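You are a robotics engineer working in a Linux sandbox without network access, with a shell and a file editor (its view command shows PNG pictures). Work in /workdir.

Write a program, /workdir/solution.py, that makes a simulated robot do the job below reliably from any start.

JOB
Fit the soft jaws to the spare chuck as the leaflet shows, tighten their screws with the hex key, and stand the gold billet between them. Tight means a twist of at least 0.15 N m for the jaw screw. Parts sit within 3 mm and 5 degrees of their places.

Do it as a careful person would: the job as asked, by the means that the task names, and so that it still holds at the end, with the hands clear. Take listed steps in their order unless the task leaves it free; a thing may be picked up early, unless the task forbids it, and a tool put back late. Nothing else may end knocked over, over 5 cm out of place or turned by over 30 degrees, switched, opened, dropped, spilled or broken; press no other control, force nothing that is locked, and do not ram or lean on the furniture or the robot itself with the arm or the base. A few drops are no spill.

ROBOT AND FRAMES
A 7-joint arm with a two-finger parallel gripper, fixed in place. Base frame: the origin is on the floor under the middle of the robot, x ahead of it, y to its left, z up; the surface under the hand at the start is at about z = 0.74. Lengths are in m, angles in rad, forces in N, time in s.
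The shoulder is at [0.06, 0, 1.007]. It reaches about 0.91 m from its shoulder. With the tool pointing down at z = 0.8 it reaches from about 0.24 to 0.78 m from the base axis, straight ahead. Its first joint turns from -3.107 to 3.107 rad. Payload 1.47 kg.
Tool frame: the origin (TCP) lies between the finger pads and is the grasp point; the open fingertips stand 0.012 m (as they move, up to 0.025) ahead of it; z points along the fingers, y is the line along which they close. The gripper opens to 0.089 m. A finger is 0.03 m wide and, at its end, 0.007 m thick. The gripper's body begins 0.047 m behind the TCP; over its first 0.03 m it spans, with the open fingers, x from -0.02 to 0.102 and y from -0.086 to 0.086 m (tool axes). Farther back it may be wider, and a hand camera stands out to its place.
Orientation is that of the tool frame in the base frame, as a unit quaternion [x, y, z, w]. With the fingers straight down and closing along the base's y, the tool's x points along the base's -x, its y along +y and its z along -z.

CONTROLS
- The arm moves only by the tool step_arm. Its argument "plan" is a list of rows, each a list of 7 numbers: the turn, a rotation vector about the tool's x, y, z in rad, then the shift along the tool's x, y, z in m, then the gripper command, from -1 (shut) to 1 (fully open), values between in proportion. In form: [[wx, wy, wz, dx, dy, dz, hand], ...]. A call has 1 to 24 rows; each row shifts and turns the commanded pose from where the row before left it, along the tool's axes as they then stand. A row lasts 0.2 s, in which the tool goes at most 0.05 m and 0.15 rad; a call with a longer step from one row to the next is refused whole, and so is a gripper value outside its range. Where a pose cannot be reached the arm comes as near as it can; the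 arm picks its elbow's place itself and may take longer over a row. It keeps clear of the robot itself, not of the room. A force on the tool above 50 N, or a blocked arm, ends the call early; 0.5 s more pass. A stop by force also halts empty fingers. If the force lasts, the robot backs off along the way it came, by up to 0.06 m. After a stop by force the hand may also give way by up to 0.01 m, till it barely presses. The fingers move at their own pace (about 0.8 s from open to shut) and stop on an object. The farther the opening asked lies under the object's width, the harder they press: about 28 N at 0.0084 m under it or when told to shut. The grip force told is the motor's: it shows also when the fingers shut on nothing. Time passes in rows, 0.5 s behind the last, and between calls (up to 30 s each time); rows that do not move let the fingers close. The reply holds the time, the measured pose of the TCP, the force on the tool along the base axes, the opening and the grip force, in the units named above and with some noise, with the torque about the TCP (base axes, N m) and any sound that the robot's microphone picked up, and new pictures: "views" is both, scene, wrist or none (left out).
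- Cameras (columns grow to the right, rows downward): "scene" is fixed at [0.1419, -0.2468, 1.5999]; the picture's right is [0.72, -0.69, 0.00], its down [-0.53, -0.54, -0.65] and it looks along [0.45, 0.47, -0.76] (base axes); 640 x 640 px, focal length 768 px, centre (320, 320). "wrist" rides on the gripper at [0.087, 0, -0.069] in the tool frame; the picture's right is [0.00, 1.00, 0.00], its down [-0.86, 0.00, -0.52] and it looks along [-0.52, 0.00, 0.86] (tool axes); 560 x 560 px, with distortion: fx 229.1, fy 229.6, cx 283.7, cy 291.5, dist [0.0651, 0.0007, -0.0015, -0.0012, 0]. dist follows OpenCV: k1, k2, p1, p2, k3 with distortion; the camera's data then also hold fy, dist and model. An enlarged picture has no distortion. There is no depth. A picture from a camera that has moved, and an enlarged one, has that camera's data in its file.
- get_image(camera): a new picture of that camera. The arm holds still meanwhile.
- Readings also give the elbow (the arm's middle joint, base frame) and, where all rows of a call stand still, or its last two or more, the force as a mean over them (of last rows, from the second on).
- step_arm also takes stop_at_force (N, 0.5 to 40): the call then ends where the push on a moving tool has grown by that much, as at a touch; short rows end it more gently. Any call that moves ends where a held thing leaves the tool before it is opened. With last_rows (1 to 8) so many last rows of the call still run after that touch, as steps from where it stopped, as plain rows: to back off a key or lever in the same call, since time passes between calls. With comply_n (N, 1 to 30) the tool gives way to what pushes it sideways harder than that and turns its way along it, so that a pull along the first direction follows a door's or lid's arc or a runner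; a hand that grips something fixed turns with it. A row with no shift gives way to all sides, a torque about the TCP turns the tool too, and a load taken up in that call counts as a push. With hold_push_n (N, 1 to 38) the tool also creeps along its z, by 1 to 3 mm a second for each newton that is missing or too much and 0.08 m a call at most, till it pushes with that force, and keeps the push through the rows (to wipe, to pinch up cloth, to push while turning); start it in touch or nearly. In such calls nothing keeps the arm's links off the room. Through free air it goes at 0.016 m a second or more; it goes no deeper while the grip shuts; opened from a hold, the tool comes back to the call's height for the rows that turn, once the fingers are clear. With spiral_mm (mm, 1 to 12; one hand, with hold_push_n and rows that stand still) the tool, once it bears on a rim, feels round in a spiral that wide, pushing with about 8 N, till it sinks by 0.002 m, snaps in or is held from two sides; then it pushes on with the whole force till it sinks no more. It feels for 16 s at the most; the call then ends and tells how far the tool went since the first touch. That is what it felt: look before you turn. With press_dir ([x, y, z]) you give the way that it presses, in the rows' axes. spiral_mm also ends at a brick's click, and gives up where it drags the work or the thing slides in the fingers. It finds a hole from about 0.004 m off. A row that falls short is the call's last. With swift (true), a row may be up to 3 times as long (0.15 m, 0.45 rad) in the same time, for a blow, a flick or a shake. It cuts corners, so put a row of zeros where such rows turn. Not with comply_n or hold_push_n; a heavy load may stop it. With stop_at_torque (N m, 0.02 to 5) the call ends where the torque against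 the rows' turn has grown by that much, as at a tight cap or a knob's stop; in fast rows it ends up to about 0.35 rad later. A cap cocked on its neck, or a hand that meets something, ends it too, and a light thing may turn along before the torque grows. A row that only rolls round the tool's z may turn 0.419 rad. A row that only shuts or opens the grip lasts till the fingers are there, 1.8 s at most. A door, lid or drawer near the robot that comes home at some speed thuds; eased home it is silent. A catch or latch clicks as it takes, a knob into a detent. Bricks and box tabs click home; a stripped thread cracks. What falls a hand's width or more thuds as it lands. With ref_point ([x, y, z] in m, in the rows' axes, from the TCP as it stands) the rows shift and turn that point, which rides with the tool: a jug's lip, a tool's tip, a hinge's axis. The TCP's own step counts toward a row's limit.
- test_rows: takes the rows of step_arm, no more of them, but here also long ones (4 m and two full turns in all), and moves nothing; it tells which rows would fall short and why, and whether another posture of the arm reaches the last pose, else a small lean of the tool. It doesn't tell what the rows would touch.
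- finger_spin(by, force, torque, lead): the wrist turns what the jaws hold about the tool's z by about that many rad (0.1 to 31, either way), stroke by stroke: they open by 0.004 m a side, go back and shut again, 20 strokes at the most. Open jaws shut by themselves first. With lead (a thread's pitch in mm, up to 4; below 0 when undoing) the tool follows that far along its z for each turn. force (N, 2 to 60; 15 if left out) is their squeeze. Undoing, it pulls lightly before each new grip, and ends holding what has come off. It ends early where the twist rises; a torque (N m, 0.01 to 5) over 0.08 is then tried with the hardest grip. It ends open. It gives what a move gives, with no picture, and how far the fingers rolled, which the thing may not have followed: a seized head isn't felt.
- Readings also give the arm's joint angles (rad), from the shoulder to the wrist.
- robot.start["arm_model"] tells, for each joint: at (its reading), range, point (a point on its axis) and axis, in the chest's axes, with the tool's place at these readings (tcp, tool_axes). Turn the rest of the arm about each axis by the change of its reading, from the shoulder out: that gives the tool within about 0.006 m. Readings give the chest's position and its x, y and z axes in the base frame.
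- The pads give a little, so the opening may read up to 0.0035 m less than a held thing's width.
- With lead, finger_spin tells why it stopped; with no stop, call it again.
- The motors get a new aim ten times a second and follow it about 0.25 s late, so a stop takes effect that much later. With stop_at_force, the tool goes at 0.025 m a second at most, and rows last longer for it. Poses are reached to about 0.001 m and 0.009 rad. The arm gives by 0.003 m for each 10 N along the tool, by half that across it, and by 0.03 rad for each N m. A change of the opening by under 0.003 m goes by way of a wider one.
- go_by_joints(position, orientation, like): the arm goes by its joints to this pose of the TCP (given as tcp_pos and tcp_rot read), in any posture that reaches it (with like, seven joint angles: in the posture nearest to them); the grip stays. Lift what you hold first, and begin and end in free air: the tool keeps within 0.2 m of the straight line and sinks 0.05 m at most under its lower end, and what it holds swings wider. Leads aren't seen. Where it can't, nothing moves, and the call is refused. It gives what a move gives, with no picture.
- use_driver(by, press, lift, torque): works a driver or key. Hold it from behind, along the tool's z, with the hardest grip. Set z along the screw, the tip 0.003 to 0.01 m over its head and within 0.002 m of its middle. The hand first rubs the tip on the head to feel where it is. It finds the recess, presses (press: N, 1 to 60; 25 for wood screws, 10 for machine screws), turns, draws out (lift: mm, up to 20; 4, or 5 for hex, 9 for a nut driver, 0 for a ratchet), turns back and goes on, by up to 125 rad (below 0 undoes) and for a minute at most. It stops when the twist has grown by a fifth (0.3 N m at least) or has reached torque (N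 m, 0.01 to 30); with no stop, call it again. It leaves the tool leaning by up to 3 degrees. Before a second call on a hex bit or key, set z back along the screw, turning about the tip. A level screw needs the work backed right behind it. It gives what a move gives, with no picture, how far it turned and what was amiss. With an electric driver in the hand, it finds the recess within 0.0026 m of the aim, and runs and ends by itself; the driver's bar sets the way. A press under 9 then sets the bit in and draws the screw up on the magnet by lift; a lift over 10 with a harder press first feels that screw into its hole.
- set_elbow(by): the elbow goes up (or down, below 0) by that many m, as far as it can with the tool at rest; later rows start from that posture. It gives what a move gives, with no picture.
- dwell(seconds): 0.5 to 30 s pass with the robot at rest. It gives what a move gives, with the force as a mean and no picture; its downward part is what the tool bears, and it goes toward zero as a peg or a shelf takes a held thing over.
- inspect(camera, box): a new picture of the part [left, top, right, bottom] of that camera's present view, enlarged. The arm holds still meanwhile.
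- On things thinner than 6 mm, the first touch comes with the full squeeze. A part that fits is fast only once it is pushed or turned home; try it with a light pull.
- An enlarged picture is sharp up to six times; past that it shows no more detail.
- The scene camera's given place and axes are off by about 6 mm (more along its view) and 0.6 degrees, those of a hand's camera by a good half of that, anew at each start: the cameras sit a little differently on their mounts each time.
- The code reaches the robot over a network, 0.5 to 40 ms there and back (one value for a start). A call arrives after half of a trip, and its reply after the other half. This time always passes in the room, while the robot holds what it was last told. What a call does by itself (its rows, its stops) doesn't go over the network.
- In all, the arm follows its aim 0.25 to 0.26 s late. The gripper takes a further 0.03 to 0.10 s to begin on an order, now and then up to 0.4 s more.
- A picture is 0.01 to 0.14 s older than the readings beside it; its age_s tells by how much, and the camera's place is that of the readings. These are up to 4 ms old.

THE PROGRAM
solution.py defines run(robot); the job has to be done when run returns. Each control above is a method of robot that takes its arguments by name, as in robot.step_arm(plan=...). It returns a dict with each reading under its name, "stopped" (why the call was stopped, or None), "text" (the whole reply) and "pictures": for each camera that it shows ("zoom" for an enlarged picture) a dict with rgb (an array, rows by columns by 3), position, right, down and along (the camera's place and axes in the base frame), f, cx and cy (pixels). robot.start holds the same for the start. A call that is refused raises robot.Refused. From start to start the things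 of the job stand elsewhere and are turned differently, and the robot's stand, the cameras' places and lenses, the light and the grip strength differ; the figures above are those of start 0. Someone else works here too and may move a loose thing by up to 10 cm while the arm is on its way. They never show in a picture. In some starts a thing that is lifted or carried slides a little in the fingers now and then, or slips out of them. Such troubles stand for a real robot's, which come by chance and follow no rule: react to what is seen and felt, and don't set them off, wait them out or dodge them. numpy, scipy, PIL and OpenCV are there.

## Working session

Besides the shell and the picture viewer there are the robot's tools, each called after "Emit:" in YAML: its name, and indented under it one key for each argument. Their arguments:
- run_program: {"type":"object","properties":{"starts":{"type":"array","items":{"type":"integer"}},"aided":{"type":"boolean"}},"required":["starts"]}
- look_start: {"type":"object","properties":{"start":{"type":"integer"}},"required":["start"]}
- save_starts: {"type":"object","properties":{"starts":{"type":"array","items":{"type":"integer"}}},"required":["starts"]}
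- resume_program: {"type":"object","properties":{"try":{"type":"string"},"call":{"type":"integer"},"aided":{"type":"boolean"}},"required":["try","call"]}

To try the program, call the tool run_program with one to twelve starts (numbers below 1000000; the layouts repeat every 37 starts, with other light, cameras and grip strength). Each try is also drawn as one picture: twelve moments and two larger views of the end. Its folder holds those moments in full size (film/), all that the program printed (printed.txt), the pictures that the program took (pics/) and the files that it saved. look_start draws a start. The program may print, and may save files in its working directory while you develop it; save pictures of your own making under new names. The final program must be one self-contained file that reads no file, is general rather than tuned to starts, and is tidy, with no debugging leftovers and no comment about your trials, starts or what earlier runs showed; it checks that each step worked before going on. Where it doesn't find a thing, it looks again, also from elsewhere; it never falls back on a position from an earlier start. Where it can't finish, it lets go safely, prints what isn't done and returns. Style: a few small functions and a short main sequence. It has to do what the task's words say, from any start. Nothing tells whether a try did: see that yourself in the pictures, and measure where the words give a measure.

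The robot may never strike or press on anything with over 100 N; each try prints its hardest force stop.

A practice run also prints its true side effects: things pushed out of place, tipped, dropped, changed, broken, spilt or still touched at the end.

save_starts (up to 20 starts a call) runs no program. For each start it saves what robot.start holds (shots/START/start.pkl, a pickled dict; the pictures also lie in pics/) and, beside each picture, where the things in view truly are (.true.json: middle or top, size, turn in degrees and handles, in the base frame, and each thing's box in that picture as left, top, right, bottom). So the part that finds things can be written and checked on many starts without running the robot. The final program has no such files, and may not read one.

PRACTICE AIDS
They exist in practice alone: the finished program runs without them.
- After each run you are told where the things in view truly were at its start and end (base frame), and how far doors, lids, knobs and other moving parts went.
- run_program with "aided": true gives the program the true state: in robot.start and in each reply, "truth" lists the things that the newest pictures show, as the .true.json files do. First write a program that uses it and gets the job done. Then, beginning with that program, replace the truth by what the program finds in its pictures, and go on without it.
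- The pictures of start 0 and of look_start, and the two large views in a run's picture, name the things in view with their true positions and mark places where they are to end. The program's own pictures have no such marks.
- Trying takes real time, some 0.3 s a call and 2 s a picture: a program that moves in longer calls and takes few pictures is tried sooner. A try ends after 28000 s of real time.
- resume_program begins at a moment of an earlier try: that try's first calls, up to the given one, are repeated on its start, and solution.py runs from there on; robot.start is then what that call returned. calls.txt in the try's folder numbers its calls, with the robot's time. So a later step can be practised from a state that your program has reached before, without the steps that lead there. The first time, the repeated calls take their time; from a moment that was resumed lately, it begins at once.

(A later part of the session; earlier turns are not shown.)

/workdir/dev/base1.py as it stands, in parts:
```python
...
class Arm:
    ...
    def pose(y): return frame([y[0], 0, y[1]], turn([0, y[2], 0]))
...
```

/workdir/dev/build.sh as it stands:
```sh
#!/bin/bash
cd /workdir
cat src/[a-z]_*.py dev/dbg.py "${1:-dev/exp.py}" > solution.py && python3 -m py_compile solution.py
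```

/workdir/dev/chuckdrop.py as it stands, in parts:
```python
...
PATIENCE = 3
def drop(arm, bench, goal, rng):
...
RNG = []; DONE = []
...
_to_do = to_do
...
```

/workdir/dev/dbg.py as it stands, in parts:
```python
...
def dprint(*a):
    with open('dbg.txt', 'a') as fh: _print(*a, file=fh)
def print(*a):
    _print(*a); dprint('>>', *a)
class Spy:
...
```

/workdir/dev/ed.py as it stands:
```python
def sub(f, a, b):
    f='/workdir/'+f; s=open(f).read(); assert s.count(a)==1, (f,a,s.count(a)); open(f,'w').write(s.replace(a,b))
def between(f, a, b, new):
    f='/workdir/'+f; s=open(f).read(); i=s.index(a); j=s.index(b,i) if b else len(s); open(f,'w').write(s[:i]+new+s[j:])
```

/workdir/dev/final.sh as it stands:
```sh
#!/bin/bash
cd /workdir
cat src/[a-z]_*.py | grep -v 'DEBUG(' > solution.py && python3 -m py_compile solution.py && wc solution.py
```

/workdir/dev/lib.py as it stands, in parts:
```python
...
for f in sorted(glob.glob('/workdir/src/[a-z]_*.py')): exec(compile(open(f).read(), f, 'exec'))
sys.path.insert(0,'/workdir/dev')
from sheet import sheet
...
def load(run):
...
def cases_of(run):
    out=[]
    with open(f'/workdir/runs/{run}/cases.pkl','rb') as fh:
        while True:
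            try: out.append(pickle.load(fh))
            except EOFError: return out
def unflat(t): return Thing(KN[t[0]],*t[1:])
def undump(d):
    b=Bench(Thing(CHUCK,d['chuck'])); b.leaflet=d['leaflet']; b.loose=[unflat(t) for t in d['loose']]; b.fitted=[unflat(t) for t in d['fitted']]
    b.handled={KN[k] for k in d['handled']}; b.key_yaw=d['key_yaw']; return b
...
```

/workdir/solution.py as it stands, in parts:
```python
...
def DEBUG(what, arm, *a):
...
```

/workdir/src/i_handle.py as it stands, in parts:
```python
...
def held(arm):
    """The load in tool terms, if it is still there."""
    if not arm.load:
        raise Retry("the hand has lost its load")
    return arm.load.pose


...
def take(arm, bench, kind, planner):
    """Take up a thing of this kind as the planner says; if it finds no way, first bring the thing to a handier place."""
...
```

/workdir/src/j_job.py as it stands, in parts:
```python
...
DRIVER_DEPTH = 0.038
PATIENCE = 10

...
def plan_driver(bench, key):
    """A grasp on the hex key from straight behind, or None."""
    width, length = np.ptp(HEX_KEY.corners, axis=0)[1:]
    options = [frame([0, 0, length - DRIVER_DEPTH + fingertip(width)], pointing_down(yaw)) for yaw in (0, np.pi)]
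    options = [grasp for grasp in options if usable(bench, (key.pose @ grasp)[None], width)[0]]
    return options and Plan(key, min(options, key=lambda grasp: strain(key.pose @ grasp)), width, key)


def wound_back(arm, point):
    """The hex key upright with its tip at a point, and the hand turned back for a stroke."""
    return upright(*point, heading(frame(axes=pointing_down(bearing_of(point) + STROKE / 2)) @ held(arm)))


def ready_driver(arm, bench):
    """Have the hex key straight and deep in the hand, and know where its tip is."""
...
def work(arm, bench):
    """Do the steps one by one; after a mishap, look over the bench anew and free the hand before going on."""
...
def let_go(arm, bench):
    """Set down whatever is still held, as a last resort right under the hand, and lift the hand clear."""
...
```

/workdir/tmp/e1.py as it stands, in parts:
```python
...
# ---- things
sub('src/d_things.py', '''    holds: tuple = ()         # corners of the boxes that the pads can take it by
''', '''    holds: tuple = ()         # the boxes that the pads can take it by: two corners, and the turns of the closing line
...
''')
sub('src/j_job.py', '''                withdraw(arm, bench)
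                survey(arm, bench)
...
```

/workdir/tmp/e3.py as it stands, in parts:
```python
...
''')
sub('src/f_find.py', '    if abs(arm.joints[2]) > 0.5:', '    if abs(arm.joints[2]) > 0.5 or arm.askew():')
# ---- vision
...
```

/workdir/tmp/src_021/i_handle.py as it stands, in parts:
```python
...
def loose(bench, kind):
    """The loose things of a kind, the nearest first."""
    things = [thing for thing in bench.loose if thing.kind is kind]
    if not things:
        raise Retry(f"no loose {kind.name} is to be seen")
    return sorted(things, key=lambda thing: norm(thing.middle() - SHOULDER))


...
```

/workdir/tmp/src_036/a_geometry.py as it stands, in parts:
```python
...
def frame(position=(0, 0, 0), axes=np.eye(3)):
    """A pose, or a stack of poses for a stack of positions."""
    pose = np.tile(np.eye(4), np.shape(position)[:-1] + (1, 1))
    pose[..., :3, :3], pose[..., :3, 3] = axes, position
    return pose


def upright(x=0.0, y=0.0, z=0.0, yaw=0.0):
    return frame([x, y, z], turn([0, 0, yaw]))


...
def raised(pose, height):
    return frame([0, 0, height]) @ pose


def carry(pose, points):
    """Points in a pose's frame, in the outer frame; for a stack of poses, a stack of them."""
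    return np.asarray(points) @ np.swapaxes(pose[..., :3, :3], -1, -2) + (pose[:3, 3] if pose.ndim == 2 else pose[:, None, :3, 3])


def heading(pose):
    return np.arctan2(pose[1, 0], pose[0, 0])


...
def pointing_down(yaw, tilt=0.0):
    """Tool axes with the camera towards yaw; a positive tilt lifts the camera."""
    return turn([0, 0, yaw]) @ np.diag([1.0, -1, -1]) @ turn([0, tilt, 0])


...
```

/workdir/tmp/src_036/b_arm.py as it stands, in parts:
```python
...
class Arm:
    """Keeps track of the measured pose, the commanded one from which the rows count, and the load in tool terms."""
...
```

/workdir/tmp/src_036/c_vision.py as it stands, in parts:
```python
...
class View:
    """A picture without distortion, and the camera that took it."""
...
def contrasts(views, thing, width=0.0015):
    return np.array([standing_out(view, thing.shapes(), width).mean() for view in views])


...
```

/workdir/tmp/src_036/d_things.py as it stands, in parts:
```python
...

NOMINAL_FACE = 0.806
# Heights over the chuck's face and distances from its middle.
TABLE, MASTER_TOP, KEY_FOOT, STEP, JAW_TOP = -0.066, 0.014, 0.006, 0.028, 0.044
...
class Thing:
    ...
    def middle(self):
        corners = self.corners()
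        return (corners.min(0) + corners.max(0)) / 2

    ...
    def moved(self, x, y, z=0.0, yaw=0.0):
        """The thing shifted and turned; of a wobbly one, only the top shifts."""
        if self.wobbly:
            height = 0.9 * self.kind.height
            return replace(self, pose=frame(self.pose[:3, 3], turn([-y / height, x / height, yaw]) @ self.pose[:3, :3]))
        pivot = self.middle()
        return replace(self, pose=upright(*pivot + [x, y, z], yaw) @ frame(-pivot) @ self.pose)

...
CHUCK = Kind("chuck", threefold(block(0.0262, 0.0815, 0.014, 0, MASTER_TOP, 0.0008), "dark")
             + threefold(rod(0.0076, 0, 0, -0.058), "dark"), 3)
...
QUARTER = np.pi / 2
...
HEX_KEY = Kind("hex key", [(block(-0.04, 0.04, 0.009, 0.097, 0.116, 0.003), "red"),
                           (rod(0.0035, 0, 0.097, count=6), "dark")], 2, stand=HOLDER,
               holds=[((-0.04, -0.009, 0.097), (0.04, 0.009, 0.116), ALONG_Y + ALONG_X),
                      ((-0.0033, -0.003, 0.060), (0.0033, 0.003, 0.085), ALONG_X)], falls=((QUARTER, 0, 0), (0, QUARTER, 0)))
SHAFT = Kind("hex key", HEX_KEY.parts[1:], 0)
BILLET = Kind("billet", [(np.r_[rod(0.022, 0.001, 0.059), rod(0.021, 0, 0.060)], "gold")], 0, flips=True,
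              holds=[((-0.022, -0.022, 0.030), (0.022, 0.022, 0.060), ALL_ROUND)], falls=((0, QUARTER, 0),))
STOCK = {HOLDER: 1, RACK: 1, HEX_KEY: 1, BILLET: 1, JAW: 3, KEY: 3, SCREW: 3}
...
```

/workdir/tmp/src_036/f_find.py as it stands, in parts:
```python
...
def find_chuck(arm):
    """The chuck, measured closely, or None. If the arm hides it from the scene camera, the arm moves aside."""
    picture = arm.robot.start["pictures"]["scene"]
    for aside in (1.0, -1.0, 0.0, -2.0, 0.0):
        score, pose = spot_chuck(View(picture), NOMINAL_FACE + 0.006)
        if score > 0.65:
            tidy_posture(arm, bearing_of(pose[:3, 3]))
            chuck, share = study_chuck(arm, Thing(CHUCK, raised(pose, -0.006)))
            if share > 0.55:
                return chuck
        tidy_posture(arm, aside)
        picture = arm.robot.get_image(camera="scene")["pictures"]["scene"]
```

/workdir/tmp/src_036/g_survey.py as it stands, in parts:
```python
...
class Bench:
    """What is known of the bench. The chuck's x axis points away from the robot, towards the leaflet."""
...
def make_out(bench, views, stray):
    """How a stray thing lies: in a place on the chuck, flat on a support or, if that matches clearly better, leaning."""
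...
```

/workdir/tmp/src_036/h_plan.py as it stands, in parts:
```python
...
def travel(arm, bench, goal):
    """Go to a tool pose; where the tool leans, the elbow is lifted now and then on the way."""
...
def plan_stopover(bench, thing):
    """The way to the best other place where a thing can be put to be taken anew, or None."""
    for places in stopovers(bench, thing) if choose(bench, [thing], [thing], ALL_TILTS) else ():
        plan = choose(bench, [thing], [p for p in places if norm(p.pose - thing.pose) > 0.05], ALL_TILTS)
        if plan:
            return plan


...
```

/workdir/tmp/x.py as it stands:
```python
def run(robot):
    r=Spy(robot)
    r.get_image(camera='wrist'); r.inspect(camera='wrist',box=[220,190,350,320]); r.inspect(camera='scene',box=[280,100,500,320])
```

```bash
cd /workdir; cat dev/chuckdrop.py; cd dev; cat > /tmp/e.py <<'EOF'
import sys; sys.path.insert(0,'/workdir/dev')
from ed import *
sub('src/j_job.py','PATIENCE = 10','PATIENCE = 20')
sub('src/d_things.py','NOMINAL_FACE = 0.806\n','BENCH_HEIGHT = 0.74\n')
sub('src/f_find.py','NOMINAL_FACE + 0.006','BENCH_HEIGHT - TABLE + 0.006')
EOF
python3 /tmp/e.py; grep -l NOMINAL_FACE *.py ../src/*.py
```

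```text
# the job with one drop over the chuck for things of some kinds (practice only)
PATIENCE = 3
def drop(arm, bench, goal, rng):
    kind = arm.load.kind
    path = route(arm, bench, goal)
    if not len(path): return
    where = np.array([(inv(bench.chuck) @ p @ arm.load.pose)[:3, 3] for p in path])
    near = np.flatnonzero(norm(where[:, :2], axis=1) < 0.085)
    path = np.r_[path, path[-1:], path[-1:], path[-1:]]
    k = int(rng.choice(near)) if len(near) else len(path) - 4
    first = max(0, k - 18)
    if first: arm.follow(path[:first])
    rows = []; load = arm.load
    for i, pose in enumerate(path[first:k + 3], first):
        step, arm.aim = inv(arm.aim) @ pose, pose
        rows.append([*Rotation.from_matrix(step[:3, :3]).as_rotvec().tolist(), *step[:3, 3].tolist(), -1.0 if i < k - 1 else min(1.0, 2 * (arm.gap + 0.006) / OPEN - 1)])
    arm.hand = rows[-1][-1]; arm.act('step_arm', plan=rows)
    arm.lost = Thing(kind, path[k] @ load.pose)
    dprint(arm.robot.n, 'INJECT', kind.name, k, len(path), ((inv(bench.chuck) @ arm.lost.pose)[:3, 3] * 1000).round())
    raise Retry('injected')
_put = put
RNG = []; DONE = []
def put(arm, bench, goal):
    kind, rng = goal.kind, RNG[0]
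    if kind in KINDS and goal.sunk and not bench.stand_of(goal) and kind not in DONE and rng.random() < 1.2 / len(bench.places(kind)):
        DONE.append(kind)
        if kind is JAW:
            top = max([0.014] + [t.corners()[:, 2].max() - bench.chuck[2, 3] for t in bench.fitted])
            here = carry(bench.chuck, [*rng.uniform(-0.035, 0.035, 2), top + 0.018])
            pose = frame(here, pointing_down(bearing_of(here) + rng.uniform(-2, 2)))
            travel(arm, bench, raised(pose, here[2] - (pose @ held(arm))[2, 3])); arm.grip(arm.gap + 0.012)
            dprint(arm.robot.n, 'INJECT jaw at rest'); raise Retry('injected')
        drop(arm, bench, raised(goal.pose @ inv(held(arm)), min(goal.sunk + 0.02, HOVER)), rng)
    return _put(arm, bench, goal)
_to_do = to_do
def to_do(bench): return [s for s in _to_do(bench) if len(s) > 2 and s[2] in WANTED]
_run2 = run
def run(robot):
    RNG.append(np.random.default_rng(int(robot.start['pictures']['scene']['rgb'].sum())))
    global print
    print = lambda *a: (dprint('>>', *a), _print(*a) if 'one' in str(a[0])[:8] else None)
    _run2(robot)
```

```bash
cd /workdir; (cat dev/chuckdrop.py; cat <<'EOF'
KINDS=(); PATIENCE=6
def to_do(bench): return [s for s in _to_do(bench) if s[-1] is not BILLET]
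def tighten(arm, bench, screw):
    if screw not in DONE and len(DONE) < 2:
        if not arm.load: take(arm, bench, HEX_KEY, lambda keys: plan_driver(bench, keys[0]))
        else: travel(arm, bench, raised(frame(carry(bench.chuck, [-0.1, -0.25, 0.13]), pointing_down(heading(bench.chuck))), 0.03))
        DONE.append(screw)
        spot = carry(bench.chuck @ upright(yaw=2 * np.pi / 3), [0.066, 0, JAW_TOP])
        drop(arm, bench, raised(wound_back(arm, spot) @ inv(held(arm)), 0.022), RNG[0])
    ready_driver(arm, bench); dprint('RECOVERED'); bench.tight.append(screw)
EOF
) > tmp/x.py; cp tmp/x.py dev/hexdrop.py; dev/build.sh tmp/x.py
```

```text
(no output)
```

Emit:
run_program:
  starts: [75,79,80,84,41,60]
  aided: true

```text
start 75: the program ran to its end; ended at 1070 s after 798 calls; force stops 0; side effects: none; picture: runs/039_start75/film.png
truly, at the start (base frame, m): brass drive key middle [0.42, 0.369, 0.749], turned 61.0 degrees; soft jaw middle [0.702, 0.386, 0.755], turned 17.0 degrees; brass drive key middle [0.533, 0.423, 0.749], turned -13.0 degrees; soft jaw middle [0.611, 0.442, 0.755], turned -34.0 degrees; brass drive key middle [0.516, 0.459, 0.749], turned -8.0 degrees; soft jaw middle [0.547, 0.572, 0.755], turned 2.0 degrees; anodized setting billet middle [0.705, 0.04, 0.77], turned 9.0 degrees; jaw screw middle [0.562, 0.052, 0.767], turned -57.0 degrees; jaw screw middle [0.587, 0.014, 0.767], turned -57.0 degrees; jaw screw middle [0.612, -0.025, 0.767], turned -57.0 degrees
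truly, at the end (base frame, m): soft jaw middle [0.566, 0.261, 0.835], turned 120.0 degrees; soft jaw middle [0.637, 0.22, 0.835], turned 0.0 degrees; soft jaw middle [0.567, 0.18, 0.835], turned -120.0 degrees; anodized setting billet middle [0.705, 0.04, 0.77], turned 9.0 degrees; jaw screw middle [0.57, 0.255, 0.84], turned -34.0 degrees; jaw screw middle [0.63, 0.22, 0.84], turned -22.0 degrees; jaw screw middle [0.57, 0.186, 0.84], turned -76.0 degrees; red-handled hex key middle [0.716, -0.043, 0.804], turned 71.0 degrees; screw rack middle [0.587, 0.014, 0.754], turned -57.0 degrees; key holder middle [0.716, -0.042, 0.76], turned -109.0 degrees
Done.

start 79: the program ran to its end; ended at 889 s after 647 calls; force stops 0; side effects: none; picture: runs/039_start79/film.png
truly, at the start (base frame, m): brass drive key middle [0.362, -0.387, 0.749], turned 25.0 degrees; soft jaw middle [0.375, -0.644, 0.755], turned -121.0 degrees; brass drive key middle [0.496, -0.546, 0.749], turned -101.0 degrees; soft jaw middle [0.462, -0.628, 0.755], turned 95.0 degrees; brass drive key middle [0.438, -0.432, 0.749], turned -49.0 degrees; soft jaw middle [0.516, -0.638, 0.755], turned -95.0 degrees; anodized setting billet middle [0.037, -0.642, 0.77], turned 140.0 degrees; jaw screw middle [0.121, -0.384, 0.767], turned 171.0 degrees; jaw screw middle [0.076, -0.377, 0.767], turned 171.0 degrees; jaw screw middle [0.031, -0.37, 0.767], turned 171.0 degrees; screw rack middle [0.076, -0.377, 0.754], turned 171.0 degrees
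truly, at the end (base frame, m): soft jaw middle [0.22, -0.587, 0.835], turned -90.0 degrees; soft jaw middle [0.18, -0.517, 0.835], turned 150.0 degrees; soft jaw middle [0.26, -0.517, 0.835], turned 30.0 degrees; anodized setting billet middle [0.037, -0.642, 0.77], turned 140.0 degrees; jaw screw middle [0.22, -0.58, 0.84], turned -135.0 degrees; jaw screw middle [0.185, -0.52, 0.84], turned 176.0 degrees; jaw screw middle [0.255, -0.52, 0.84], turned -159.0 degrees; screw rack middle [0.075, -0.373, 0.754], turned 173.0 degrees; red-handled hex key middle [-0.094, -0.659, 0.804], turned 8.0 degrees; key holder middle [-0.092, -0.66, 0.76], turned -172.0 degrees
Done.

start 80: the program ran to its end; ended at 1674 s after 1079 calls; force stops 0; side effects: jaw key on the floor; picture: runs/039_start80/film.png
truly, at the start (base frame, m): brass drive key middle [0.442, 0.21, 0.749], turned -114.0 degrees; soft jaw middle [0.579, 0.197, 0.755], turned -89.0 degrees; brass drive key middle [0.574, 0.292, 0.749], turned 28.0 degrees; soft jaw middle [0.668, 0.172, 0.755], turned 21.0 degrees; brass drive key middle [0.532, 0.24, 0.749], turned 24.0 degrees; soft jaw middle [0.596, 0.35, 0.755], turned -179.0 degrees; anodized setting billet middle [0.649, -0.216, 0.77], turned -46.0 degrees; jaw screw middle [0.569, -0.155, 0.767], turned -93.0 degrees; jaw screw middle [0.567, -0.201, 0.767], turned -93.0 degrees; jaw screw middle [0.565, -0.247, 0.767], turned -93.0 degrees
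truly, at the end (base frame, m): soft jaw middle [0.566, 0.061, 0.835], turned 120.0 degrees; soft jaw middle [0.637, 0.021, 0.835], turned 1.0 degrees; soft jaw middle [0.567, -0.02, 0.835], turned -120.0 degrees; anodized setting billet middle [0.649, -0.216, 0.77], turned -46.0 degrees; jaw screw middle [0.63, 0.02, 0.84], turned -86.0 degrees; jaw screw middle [0.57, 0.055, 0.84], turned -54.0 degrees; jaw screw middle [0.57, -0.014, 0.84], turned -65.0 degrees; screw rack middle [0.567, -0.201, 0.754], turned -93.0 degrees; leaflet middle [0.833, 0.007, 0.873], turned -88.0 degrees
Not done: tighten a screw, tighten a screw, tighten a screw, put the hex key back

start 84: the program ran to its end; ended at 845 s after 622 calls; force stops 0; side effects: none; picture: runs/039_start84/film.png
truly, at the start (base frame, m): brass drive key middle [0.52, 0.324, 0.749], turned 15.0 degrees; soft jaw middle [0.599, 0.337, 0.755], turned -91.0 degrees; brass drive key middle [0.532, 0.407, 0.749], turned 56.0 degrees; soft jaw middle [0.616, 0.412, 0.755], turned 2.0 degrees; brass drive key middle [0.435, 0.476, 0.749], turned 26.0 degrees; soft jaw middle [0.702, 0.408, 0.755], turned -122.0 degrees; anodized setting billet middle [0.632, -0.046, 0.77], turned -98.0 degrees; jaw screw middle [0.441, 0.099, 0.767], turned -102.0 degrees; jaw screw middle [0.431, 0.054, 0.767], turned -102.0 degrees; jaw screw middle [0.421, 0.009, 0.767], turned -102.0 degrees; red-handled hex key middle [0.548, -0.214, 0.804], turned -56.0 degrees; key holder middle [0.548, -0.214, 0.76], turned -56.0 degrees; screw rack middle [0.431, 0.054, 0.754], turned -102.0 degrees
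truly, at the end (base frame, m): soft jaw middle [0.567, 0.13, 0.835], turned -119.0 degrees; soft jaw middle [0.636, 0.17, 0.835], turned 0.0 degrees; soft jaw middle [0.567, 0.21, 0.835], turned 120.0 degrees; anodized setting billet middle [0.632, -0.046, 0.77], turned -98.0 degrees; jaw screw middle [0.57, 0.136, 0.84], turned -73.0 degrees; jaw screw middle [0.63, 0.17, 0.84], turned -74.0 degrees; jaw screw middle [0.57, 0.205, 0.84], turned -76.0 degrees; red-handled hex key middle [0.548, -0.216, 0.804], turned 125.0 degrees; screw rack middle [0.431, 0.054, 0.754], turned -102.0 degrees; key holder middle [0.548, -0.215, 0.76], turned -55.0 degrees
Done.

start 41: the program ran to its end; ended at 1649 s after 1065 calls; force stops 0; side effects: jaw key on the floor; picture: runs/039_start41/film.png
truly, at the start (base frame, m): brass drive key middle [0.447, 0.225, 0.749], turned -35.0 degrees; soft jaw middle [0.667, 0.331, 0.755], turned 17.0 degrees; brass drive key middle [0.477, 0.331, 0.749], turned -13.0 degrees; soft jaw middle [0.684, 0.407, 0.755], turned -23.0 degrees; brass drive key middle [0.602, 0.463, 0.749], turned 39.0 degrees; soft jaw middle [0.612, 0.522, 0.755], turned 149.0 degrees; anodized setting billet middle [0.719, -0.041, 0.77], turned -103.0 degrees; jaw screw middle [0.495, 0.092, 0.767], turned -72.0 degrees; jaw screw middle [0.509, 0.048, 0.767], turned -72.0 degrees; jaw screw middle [0.523, 0.004, 0.767], turned -72.0 degrees; screw rack middle [0.509, 0.048, 0.754], turned -72.0 degrees; red-handled hex key middle [0.722, -0.172, 0.804], turned -84.0 degrees; key holder middle [0.722, -0.172, 0.76], turned -84.0 degrees
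truly, at the end (base frame, m): soft jaw middle [0.687, 0.17, 0.835], turned 0.0 degrees; soft jaw middle [0.617, 0.21, 0.835], turned 121.0 degrees; soft jaw middle [0.617, 0.131, 0.835], turned -120.0 degrees; anodized setting billet middle [0.719, -0.041, 0.77], turned -103.0 degrees; jaw screw middle [0.68, 0.17, 0.84], turned -11.0 degrees; jaw screw middle [0.62, 0.136, 0.84], turned -72.0 degrees; jaw screw middle [0.62, 0.205, 0.84], turned -43.0 degrees; screw rack middle [0.509, 0.048, 0.754], turned -72.0 degrees
Not done: tighten a screw, tighten a screw, tighten a screw, put the hex key back

start 60: the program ran to its end; ended at 1617 s after 1023 calls; force stops 0; side effects: none; picture: runs/039_start60/film.png
truly, at the start (base frame, m): brass drive key middle [0.513, -0.027, 0.749], turned 21.0 degrees; soft jaw middle [0.647, 0.051, 0.755], turned -22.0 degrees; brass drive key middle [0.526, 0.097, 0.749], turned 3.0 degrees; soft jaw middle [0.813, 0.11, 0.755], turned -31.0 degrees; brass drive key middle [0.507, 0.049, 0.749], turned -13.0 degrees; soft jaw middle [0.788, 0.182, 0.755], turned -169.0 degrees; anodized setting billet middle [0.669, -0.301, 0.77], turned 84.0 degrees; jaw screw middle [0.499, -0.328, 0.767], turned -89.0 degrees; jaw screw middle [0.5, -0.374, 0.767], turned -89.0 degrees; jaw screw middle [0.5, -0.42, 0.767], turned -89.0 degrees; screw rack middle [0.5, -0.374, 0.754], turned -89.0 degrees; red-handled hex key middle [0.575, -0.537, 0.804], turned -110.0 degrees; key holder middle [0.575, -0.537, 0.76], turned -110.0 degrees
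truly, at the end (base frame, m): soft jaw middle [0.687, -0.13, 0.835], turned 0.0 degrees; soft jaw middle [0.617, -0.171, 0.835], turned -120.0 degrees; soft jaw middle [0.617, -0.09, 0.835], turned 120.0 degrees; anodized setting billet middle [0.669, -0.301, 0.77], turned 84.0 degrees; jaw screw middle [0.68, -0.13, 0.84], turned -66.0 degrees; jaw screw middle [0.62, -0.095, 0.84], turned -46.0 degrees; jaw screw middle [0.62, -0.164, 0.84], turned -117.0 degrees; red-handled hex key middle [0.576, 0.145, 0.798], turned -86.0 degrees
Not done: tighten a screw, tighten a screw, tighten a screw, put the hex key back
```

```bash
cd /workdir; for s in 80 41 60; do echo == $s; grep -v set_elbow runs/039_start$s/dbg.txt | grep -B2 -A13 INJECT | cut -c1-190 | head -18; done; grep -h -A3 INJECT runs/039_start{75,79,84}/dbg.txt | grep -v set_elbow | cut -c1-150
```

```text
== 80
333 t427   grip gap 17.5/18 tilt 0 bend 1.3 J [-0.4  1.  -0.1  0.8  0.1  1.3 -1.6]
   [335 t=433.7 step_arm]  {'heard': 'thud, thud'} p [0.5558, 0.0767, 0.9735] gap 0.0235 J [-0.   0.1  0.2  1.9 -0.   1.1 -2.6]
335 INJECT hex key 17 21 [-33.  57.  66.]
>> injected; looking again
   [337 t=440.1 step_arm]  {'heard': 'thud, thud, thud, thud'} p [0.4798, 0.0007, 1.1002] gap 0.0235 J [-0.2 -0.2  0.1  1.9  0.   1.5 -0. ]
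363 t475 examine hex key [   4. -190.  -26.] up [-1.  0.  0.] -> [-1.  0.  0.] [0.53 0.26] err None
376 t498 examine hex key [  19. -120.  -26.] up [-1.  0.  0.] -> [-0.01  1.    0.  ] [0.53 0.19] err None
390 t522 examine hex key [  10. -210.  -57.] up [0. 1. 0.] -> [-0.05  1.    0.02] [0.61 0.43] err None
403 t544 examine hex key [-30. 118. -26.] up [-1.  0.  0.] -> [-0.81  0.35  0.47] [0.15 0.45] err None
442 t610 examine hex key [   2. -250.  -26.] up [-1.  0.  0.] -> [0. 1. 0.] [0.5  0.06] err None
455 t632 examine hex key [  19. -120.  -26.] up [-1.  0.  0.] -> [-0.91  0.41 -0.01] [0.57 0.23] err None
469 t654 examine hex key [-88. 588. -26.] up [-1.  0.  0.] -> [-1.  0.  0.] [0.47 0.03] err None
481 t677 examine hex key [ 33. 106. -57.] up [0. 1. 0.] -> [-1.  0.  0.] [-0.01  0.48] err None
>> no loose hex key is to be seen; looking again
514 t725 examine hex key [   4. -191.  -26.] up [-1.  0.  0.] -> [-1.  0.  0.] [0.54 0.16] err None
527 t748 examine hex key [  18. -121.  -26.] up [-1.  0.  0.] -> [0. 1. 0.] [0.5  0.19] err None
== 41
320 t383   grip gap 17.5/18 tilt 0 bend 1.2 J [-0.1  0.9 -0.3  1.   0.2  1.2  1.1]
   [324 t=396.7 step_arm]  {'heard': 'thud'} p [0.6076, 0.2271, 0.9733] gap 0.0235 J [ 0.3  0.4  0.2  1.5 -0.1  1.3 -2.6]
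324 INJECT hex key 43 47 [-33.  57.  66.]
>> injected; looking again
   [325 t=397.8 step_arm]  {'heard': 'thud, thud, thud'} p [0.6067, 0.2282, 1.0028] gap 0.0235 J [ 0.3  0.4  0.2  1.4 -0.1  1.3 -2.6]
352 t440 examine hex key [ -84. -129.  -57.] up [0. 1. 0.] -> [-0.26  0.96 -0.07] [0.4  0.46] err None
366 t465 examine hex key [-107.  -96.  -26.] up [-1.  0.  0.] -> [-0.74 -0.67  0.03] [0.42 0.51] err None
380 t490 examine hex key [-120.  -98.  -57.] up [0. 1. 0.] -> [-1.  0.  0.] [0.3 0.5] err None
394 t516 examine hex key [ -36. -119.  -26.] up [-1.  0.  0.] -> [0. 1. 0.] [0.48 0.1 ] err None
435 t592 examine hex key [ -84. -129.  -57.] up [0. 1. 0.] -> [ 0.01  1.   -0.09] [0.42 0.52] err None
449 t615 examine hex key [-107.  -96.  -26.] up [-1.  0.  0.] -> [0. 1. 0.] [0.33 0.5 ] err None
463 t638 examine hex key [-115. -119.  -57.] up [0. 1. 0.] -> [0. 1. 0.] [0.18 0.45] err None
>> no loose hex key is to be seen; looking again
493 t682 examine hex key [-107.  -96.  -26.] up [-1.  0.  0.] -> [0. 1. 0.] [0.34 0.49] err None
507 t705 examine hex key [ -35. -119.  -26.] up [-1.  0.  0.] -> [-1.  0.  0.] [ 0.52 -0.  ] err None
521 t729 examine hex key [ -84. -129.  -57.] up [0. 1. 0.] -> [-0.    1.   -0.08] [0.36 0.52] err None
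== 60
285 t376   grip gap 17.6/18 tilt 4 bend 1.0 J [-0.5  0.5 -0.2  1.7  0.   1.  -0.7]
   [288 t=384.0 step_arm]  {'heard': 'thud'} p [0.607, -0.0729, 0.9735] gap 0.0237 J [-0.3  0.3  0.2  1.7 -0.1  1.2 -2.6]
288 INJECT hex key 23 28 [-59.  61.  66.]
>> injected; looking again
315 t425 examine hex key [  20. -119.  -26.] up [-1.  0.  0.] -> [0. 1. 0.] [0.45 0.15] err [ 118.4 -382.6  -49.1   -3.9]
328 t447 examine hex key [-26. 118. -26.] up [-1.  0.  0.] -> [-0.93 -0.22  0.28] [0.1  0.57] err [  53.1 -159.8  -31.3   55.7]
341 t469 examine hex key [-111.  275.  -57.] up [0. 1. 0.] -> [ 0.01  1.   -0.05] [0.44 0.46] err [ 48.2   3.3 -42.7  -0. ]
357 t497 examine hex key [-112. -269.  -26.] up [-1.  0.  0.] -> [0. 1. 0.] [0.29 0.45] err [ -46.  -528.2  -49.1   87.1]
390 t556 examine hex key [-111.  275.  -57.] up [0. 1. 0.] -> [0. 1. 0.] [0.41 0.44] err [ 49.1   3.4 -49.1   0. ]
405 t580 examine hex key [ 34. 107. -57.] up [0. 1. 0.] -> [0. 1. 0.] [0.27 0.49] err [  68.2 -167.   -49.1   -3.1]
419 t607 examine hex key [  20. -119.  -26.] up [-1.  0.  0.] -> [0. 1. 0.] [0.45 0.14] err [ 118.5 -382.8  -49.1   -3.9]
432 t629 examine hex key [-62. 274. -26.] up [-1.  0.  0.] -> [-0.89 -0.19  0.42] [0.19 0.65] err [ 11.2 -24.8 -30.3 -11. ]
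>> no loose hex key is to be seen; looking again
463 t675 examine hex key [  18. -119.  -26.] up [-1.  0.  0.] -> [0.07 1.   0.01] [0.49 0.16] err [ 118.3 -382.4  -46.9   -3.8]
476 t697 examine hex key [-27. 118. -26.] up [-1.  0.  0.] -> [-1.  0.  0.] [-0.    0.55] err [  55.6 -151.5  -18.1   86.2]
488 t716 examine hex key [-33. 107. -57.] up [0. 1. 0.] -> [0. 1. 0.] [0.06 0.48] err [  39.5 -167.9  -49.1   -3.9]
367 INJECT hex key 17 25 [-75. -10.  66.]
>> injected; looking again
   [368 t=446.6 step_arm]  {'heard': 'thud'} p [0.4952, 0.2435, 1.0054] gap 0.0235 J [ 0.2  0.1  0.3  1.8 -0.   1.2 -2.6]
--
530 INJECT hex key 27 31 [-33.  57.  66.]
>> injected; looking again
--
323 INJECT hex key 30 46 [-53. -46.  66.]
>> injected; looking again
--
444 INJECT hex key 20 31 [-69. -23.  66.]
>> injected; looking again
471 t628 examine hex key [-140. -163.  -26.] up [-1.  0.  0.] -> [-1.  0.  0.] [0.55 0.43] err [-343.9 -142.5   30.5   20.1]
--
399 INJECT hex key 33 39 [-75.  38.  66.]
>> injected; looking again
   [400 t=531.8 step_arm]  {'heard': 'thud'} p [0.5562, 0.2282, 1.0036] gap 0.0237 J [ 0.3  0.2  0.2  1.6 -0.   1.3 -2.6]
--
499 INJECT hex key 23 31 [-71.  13.  66.]
>> injected; looking again
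   [500 t=680.9 step_arm]  {'heard': 'thud'} p [0.5153, 0.2079, 1.0047] gap 0.0234 J [ 0.2  0.1  0.2  1.8 -0.   1.2 -2.6]
```

View /workdir/runs/039_start60/film.png

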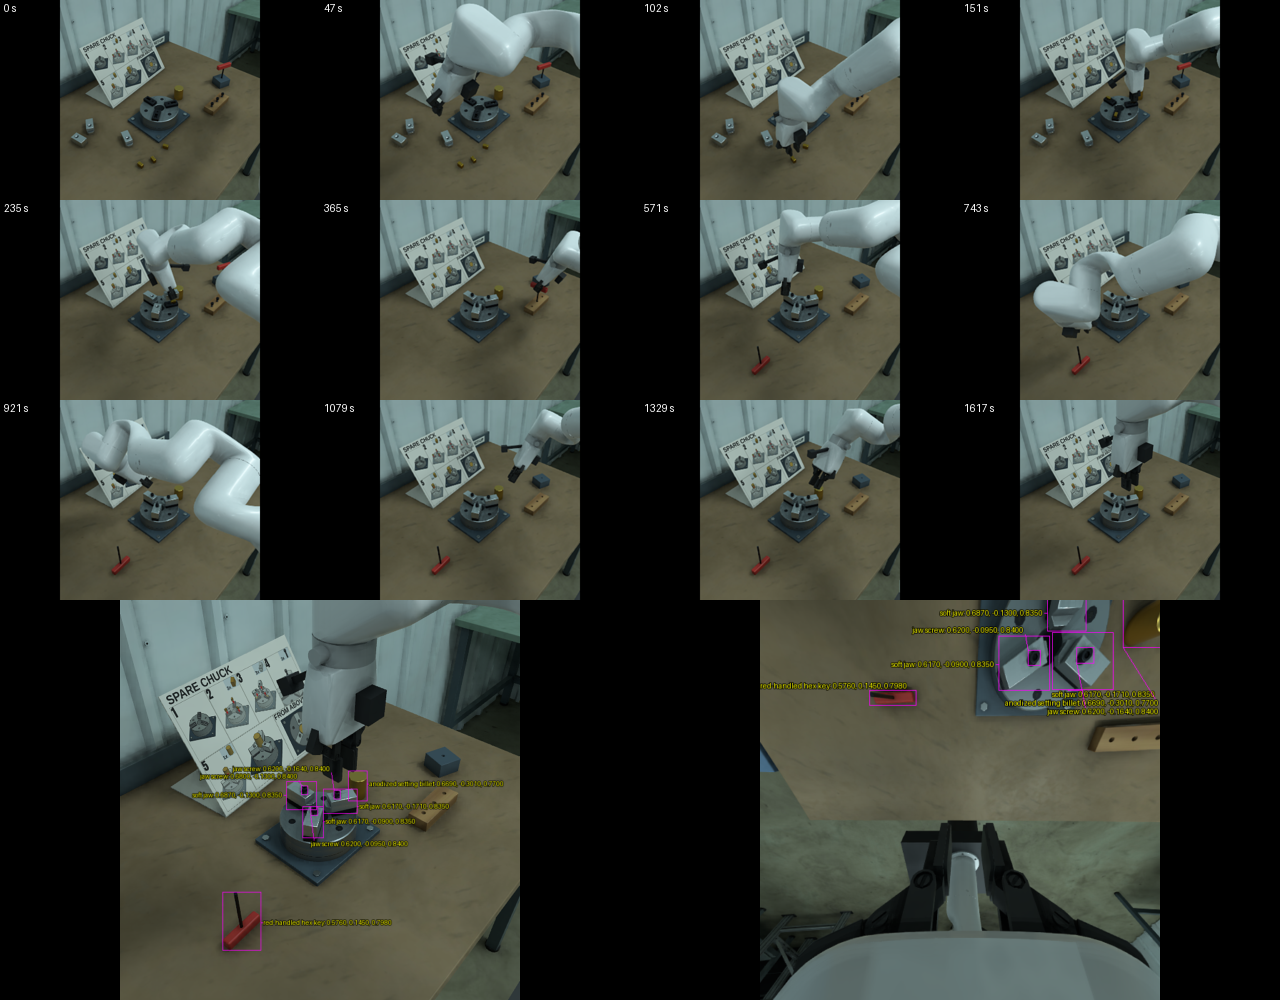

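```bash
cd /workdir/dev; cat > /tmp/e.py <<'EOF'
import sys; sys.path.insert(0,'/workdir/dev')
from ed import *
sub('src/d_things.py','''ALONG_X)], falls=((QUARTER, 0, 0), (0, QUARTER, 0)))
SHAFT''','''ALONG_X)],
               falls=((QUARTER, 0, 0), (0, QUARTER, 0), (np.pi, 0, 0)))
SHAFT''')
EOF
python3 /tmp/e.py; cat > /tmp/t6.py <<'EOF'
import sys; sys.path.insert(0,'/workdir/dev')
from lib import *
r='039_start60'; L=load(r); C=cases_of(r)
c=[c for c in C if c[0]=='survey'][1]; b=undump(c[-2]); M=c[-1]
views=[next(View(L[i]['pic'],M) for i in c[1][::-1] if np.allclose(View.__init__ and np.array(L[i]['pic']['position']),t[:3,3])) for t in c[2]]
b.loose=[t for t in b.loose if t.kind is not HEX_KEY]
for t in spot(b,views,HEX_KEY)[:4]: print('spot',t.middle(),t.pose[2,:3],contrasts(views,t))
e=[c for c in C if c[0]=='examine' and L[c[1][-1]]['n']==432][0]; V=[View(L[i]['pic'],M) for i in e[1]]
t=make_out(b,V,unflat(e[2])); print('made',t.middle(),t.pose[2,:3],contrasts(V,t)); b.loose.append(t)
for yaw in np.arange(0,3.1,0.5):
    b.loose[-1]=u=t.moved(0,0,0,yaw); p=plan_stopover(b,u)
    print(yaw,p and (p.width,p.goal.pose[2,:3],np.degrees(np.arccos(-(u.pose@p.grasp)[2,2])).round(),np.degrees(np.arccos(-(p.goal.pose@p.grasp)[2,2])).round()))
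import base64
lens={k:v for k,v in pickle.load(open('/workdir/shots/23/start.pkl','rb'))['pictures']['wrist'].items()}
open('/workdir/tmp/state.py','w').write('STATE=pickle.loads(%r)\n'%pickle.dumps((c[-2],M)))
EOF
python3 /tmp/t6.py
```

```text
spot [0.58 0.15 0.8 ] [ 0.  0. -1.] [0.99 0.39 0.   0.  ]
spot [ 0.66 -0.25  0.78] [-1.  0.  0.] [ 0.   -0.02  0.45  0.44]
spot [ 0.61 -0.01  0.78] [-1.  0.  0.] [ 0.57 -0.01  0.    0.  ]
spot [0.53 0.15 0.75] [0. 1. 0.] [0.48 0.32 0.   0.  ]
made [0.58 0.14 0.8 ] [-0.02  0.   -1.  ] [0.94 0.99]
0.0 (np.float64(0.006600000000000002), array([ 0.  ,  0.92, -0.38]), np.float64(35.0), np.float64(33.0))
0.5 (np.float64(0.006600000000000002), array([ 0.  ,  0.92, -0.38]), np.float64(35.0), np.float64(33.0))
1.0 (np.float64(0.006600000000000002), array([ 0.  ,  0.92, -0.38]), np.float64(45.0), np.float64(22.0))
1.5 (np.float64(0.006600000000000002), array([ 0.  , -0.92, -0.38]), np.float64(45.0), np.float64(22.0))
2.0 (np.float64(0.006600000000000002), array([ 0.  ,  0.92, -0.38]), np.float64(45.0), np.float64(22.0))
2.5 (np.float64(0.006600000000000002), array([ 0.  , -0.92, -0.38]), np.float64(45.0), np.float64(22.0))
3.0 (np.float64(0.006600000000000002), array([ 0.  , -0.92, -0.38]), np.float64(40.0), np.float64(27.0))
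```

```bash
cd /workdir; (cat tmp/state.py; cat <<'EOF'
PATIENCE=5
_to_do=to_do
def to_do(bench): return [s for s in _to_do(bench) if s[1] is stow_key]
def run(robot):
    r=Spy(robot); r.start={**robot.start,**r.get_image(camera='wrist')}
    arm=Arm(r); d,arm.mount=STATE; KN={k.name:k for k in STOCK}; un=lambda t:Thing(KN[t[0]],*t[1:])
    b=Bench(Thing(CHUCK,d['chuck'])); b.leaflet=d['leaflet']; b.loose=[un(t) for t in d['loose']]; b.fitted=[un(t) for t in d['fitted']]
    b.handled={KN[k] for k in d['handled']}; b.key_yaw=d['key_yaw']
    work(arm,b); let_go(arm,b); print(to_do(b))
EOF
) > tmp/x.py; dev/build.sh tmp/x.py
```

```text
(no output)
```

Emit:
resume_program:
  try: "039_start60"
  call: 290
  aided: true

```text
start 60: the program ran to its end; ended at 567 s after 136 calls; force stops 0; side effects: none; picture: runs/040_start60/film.png
truly, at the start (base frame, m): brass drive key middle [0.513, -0.027, 0.749], turned 21.0 degrees; soft jaw middle [0.647, 0.051, 0.755], turned -22.0 degrees; brass drive key middle [0.526, 0.097, 0.749], turned 3.0 degrees; soft jaw middle [0.813, 0.11, 0.755], turned -31.0 degrees; brass drive key middle [0.507, 0.049, 0.749], turned -13.0 degrees; soft jaw middle [0.788, 0.182, 0.755], turned -169.0 degrees; anodized setting billet middle [0.669, -0.301, 0.77], turned 84.0 degrees; jaw screw middle [0.499, -0.328, 0.767], turned -89.0 degrees; jaw screw middle [0.5, -0.374, 0.767], turned -89.0 degrees; jaw screw middle [0.5, -0.42, 0.767], turned -89.0 degrees; screw rack middle [0.5, -0.374, 0.754], turned -89.0 degrees; red-handled hex key middle [0.575, -0.537, 0.804], turned -110.0 degrees; key holder middle [0.575, -0.537, 0.76], turned -110.0 degrees
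truly, at the end (base frame, m): soft jaw middle [0.687, -0.13, 0.835], turned 0.0 degrees; soft jaw middle [0.617, -0.171, 0.835], turned -120.0 degrees; soft jaw middle [0.617, -0.09, 0.835], turned 120.0 degrees; anodized setting billet middle [0.669, -0.301, 0.77], turned 84.0 degrees; jaw screw middle [0.68, -0.13, 0.84], turned -66.0 degrees; jaw screw middle [0.62, -0.095, 0.84], turned -46.0 degrees; jaw screw middle [0.62, -0.164, 0.84], turned -117.0 degrees
[]
```

```bash
cd /workdir; grep -v set_elbow runs/040_start60/dbg.txt | cut -c1-140; dev/final.sh; python3 - <<'EOF'
import ast,re
s=open('/workdir/solution.py').read(); t=ast.parse(s)
names=[n.name for n in ast.walk(t) if isinstance(n,(ast.FunctionDef,ast.ClassDef))]+[x.id for n in t.body if isinstance(n,ast.Assign) for g in n.targets for x in ast.walk(g) if isinstance(x,ast.Name)]+[a.asname or a.name for n in t.body if isinstance(n,(ast.Import,ast.ImportFrom)) for a in n.names]
print('unused',[n for n in names if len(re.findall(r'\b'+n+r'\b',s))<2])
print('long',[(n.name,n.end_lineno-n.lineno+1) for n in ast.walk(t) if isinstance(n,ast.FunctionDef) and n.end_lineno-n.lineno>24])
for n in ast.walk(t):
    if isinstance(n,ast.FunctionDef):
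        used={x.id for x in ast.walk(n) if isinstance(x,ast.Name) and isinstance(x.ctx,ast.Load)}
        u=[a.arg for a in n.args.args if a.arg not in used and a.arg!='self']+[x.id for x in ast.walk(n) if isinstance(x,ast.Name) and isinstance(x.ctx,ast.Store) and x.id not in used and x.id!='_']
        if u: print(n.name,u)
for i,l in enumerate(s.split('\n')):
    if len(l)>130: print(i+1,len(l),l.strip()[:150])
print(re.findall(r'truth|open\(|pickle|DEBUG|sleep',s))
EOF
```

```text
27 t426 examine hex key [-64. 275.  -8.] up [ 0.  0. -1.] -> [ 0.  0. -1.] [0.99 0.97] err [ 0.3 -0.1 -0.1 -0.2]
33 t440 see hex key moved [ 0.3 -0.5] 0.4 share 0.77 err [ 0.6 -0.6 -0.1  0.3]
38 t446   grip gap 6.7/7 tilt 35 bend 1.7 J [ 0.1  1.   0.2  1.  -0.   1.7  0.2]
48 t459   lowered [ 0.9 -0.1  1.5] F [-0.3, 0.5, -0.1]
52 t462 see hex key moved [ 1.3 -3.2] 0.0 share 0.53 err [-0.2  1.9 -0.1 -0.4]
60 t477 see hex key moved [-0.3 -2.4] 0.0 share 0.65 err [-0.4 -0.4 -0.1 -0.4]
76 t491   grip gap 80.0/80 tilt 30 bend 0.6 J [-0.4  0.6  0.5  2.   0.4  0.7 -2. ]
84 t504 see screw rack moved [ 1.1 -0.6] 1.0 share 0.90 err [-0.5 -1.4 -0.1  0.1]
88 t508   tip [88.6  0.3 66.2] change [ 0.3  0.3 -0.5] pitch -49.8 err [-0.2 -0.4 -0.1  0.2] screws [(840, -66.0), (840, -46.0), (840, -117.
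101 t521   lowered [ 0.  -0.1 -0.3] F [0.1, -0.1, 0.1]
105 t525 see hex key moved [0. 0.] 5.5 share 0.68 err [-1.7 -5.3 -0.3 -1.5]
110 t531 see hex key moved [0. 0.] 5.6 share 0.67 err [ 0.1 -0.  -0.1 -0.4]
116 t538   grip gap 80.2/80 tilt 15 bend 0.8 J [-0.2  0.5 -0.5  1.9 -0.1  0.8  1.3]
120 t544 see key holder moved [1.  0.3] 0.1 share 0.88 err [-0.1  0.2 -0.1  0.1]
124 t549   tip [-28.    1.1 101.2] change [-0.1  1.1 -0. ] pitch 14.8 err [-0.6  0.1 -0.1 -0.1] screws [(840, -66.0), (840, -46.0), (840, -1
129 t557   lowered [ 0.3  0.8 -0. ] F [-1.0, 1.1, 3.2]
133 t561 see hex key moved [0.2 0.6] 0.2 share 0.67 err [ 0.1 -0.2 -0.1  0. ]
>> []
 1587  9925 78906 solution.py
unused []
long [('fit', 30), ('pick', 28)]
settled ['bench']
442 139 things = things + [Thing(thing.kind, move @ thing.pose) for move in moves[evidence(views, thing, width, moves).argsort()[-2:]]]
654 136 wires = np.array([bit for part in (JAW.parts[0][0], NOSE, rod(COUNTERBORE, 0.0299, 0.03, count=8)) for bit in creases(part - core)])
907 131 rough = [(view, guess) for view, pixel, z in sightings(bench, views, kind) for guess in guesses(bench, [view], kind, pixel, z)]
1134 132 for extra, goal in sorted(((strain(goal.pose @ anchor) + 2 * cant(goal), goal) for goal in ends), key=lambda pair: pair[0]):
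1226 133 stances = [frame(axes=pointing_down(bearing_of(thing.middle()) + twist, tilt)) @ frame([0.015 * np.sign(tilt), 0, -fingertip(0)])
[]
```

```bash
cd /workdir; awk 'length>124 {print FILENAME": "$0}' src/*.py | sed 's/^src\///'
```

```text
a_geometry.py:     return np.asarray(points) @ np.swapaxes(pose[..., :3, :3], -1, -2) + (pose[:3, 3] if pose.ndim == 2 else pose[:, None, :3, 3])
c_vision.py:             things = things + [Thing(thing.kind, move @ thing.pose) for move in moves[evidence(views, thing, width, moves).argsort()[-2:]]]
e_edges.py:     wires = np.array([bit for part in (JAW.parts[0][0], NOSE, rod(COUNTERBORE, 0.0299, 0.03, count=8)) for bit in creases(part - core)])
g_survey.py:             agreed = sum(np.nan_to_num(sample(image, other.project(ray)[None])[0]) for other, (image, _) in zip(views, glows))
g_survey.py:     rough = [(view, guess) for view, pixel, z in sightings(bench, views, kind) for guess in guesses(bench, [view], kind, pixel, z)]
g_survey.py:     return norm(error[:3, 3]) < 0.003 and error[2, 2] > np.cos(0.087) and np.cos(turns * heading(error)) >= np.cos(turns * 0.087)
h_plan.py:         for extra, goal in sorted(((strain(goal.pose @ anchor) + 2 * cant(goal), goal) for goal in ends), key=lambda pair: pair[0]):
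h_plan.py:         yield variants([Thing(SCREW, raised(frame(hole), DROP_IN), RACK.height - HOLE_FLOOR - DROP_IN) for hole in empty(RACK)])
h_plan.py:     stances = [frame(axes=pointing_down(bearing_of(thing.middle()) + twist, tilt)) @ frame([0.015 * np.sign(tilt), 0, -fingertip(0)])
h_plan.py:         good = np.all([usable(bench, frame(share * shifts[k]) @ touches, -SPARE, thing) for share in (0.25, 0.5, 0.75, 1)], 0)
i_handle.py:     """A place for the load: for the first three ranks in a stand or where it came from, else on a free spot of the table."""
i_handle.py:         places = [place for place in places if strain(seats[place]) < np.inf and usable(bench, seats[place][None], arm.gap)[0]]
i_handle.py:     DEBUG("dragged", arm, (shift * 1000).round(), ((arm.pose - touch)[:3, 3] * 1000).round(), f"tilt {np.degrees(np.arccos(-touch[2,2])):.0f}")
j_job.py:     steps += [("tighten a screw", tighten, thing) for thing in bench.fitted if thing.kind is SCREW and thing not in bench.tight]
```

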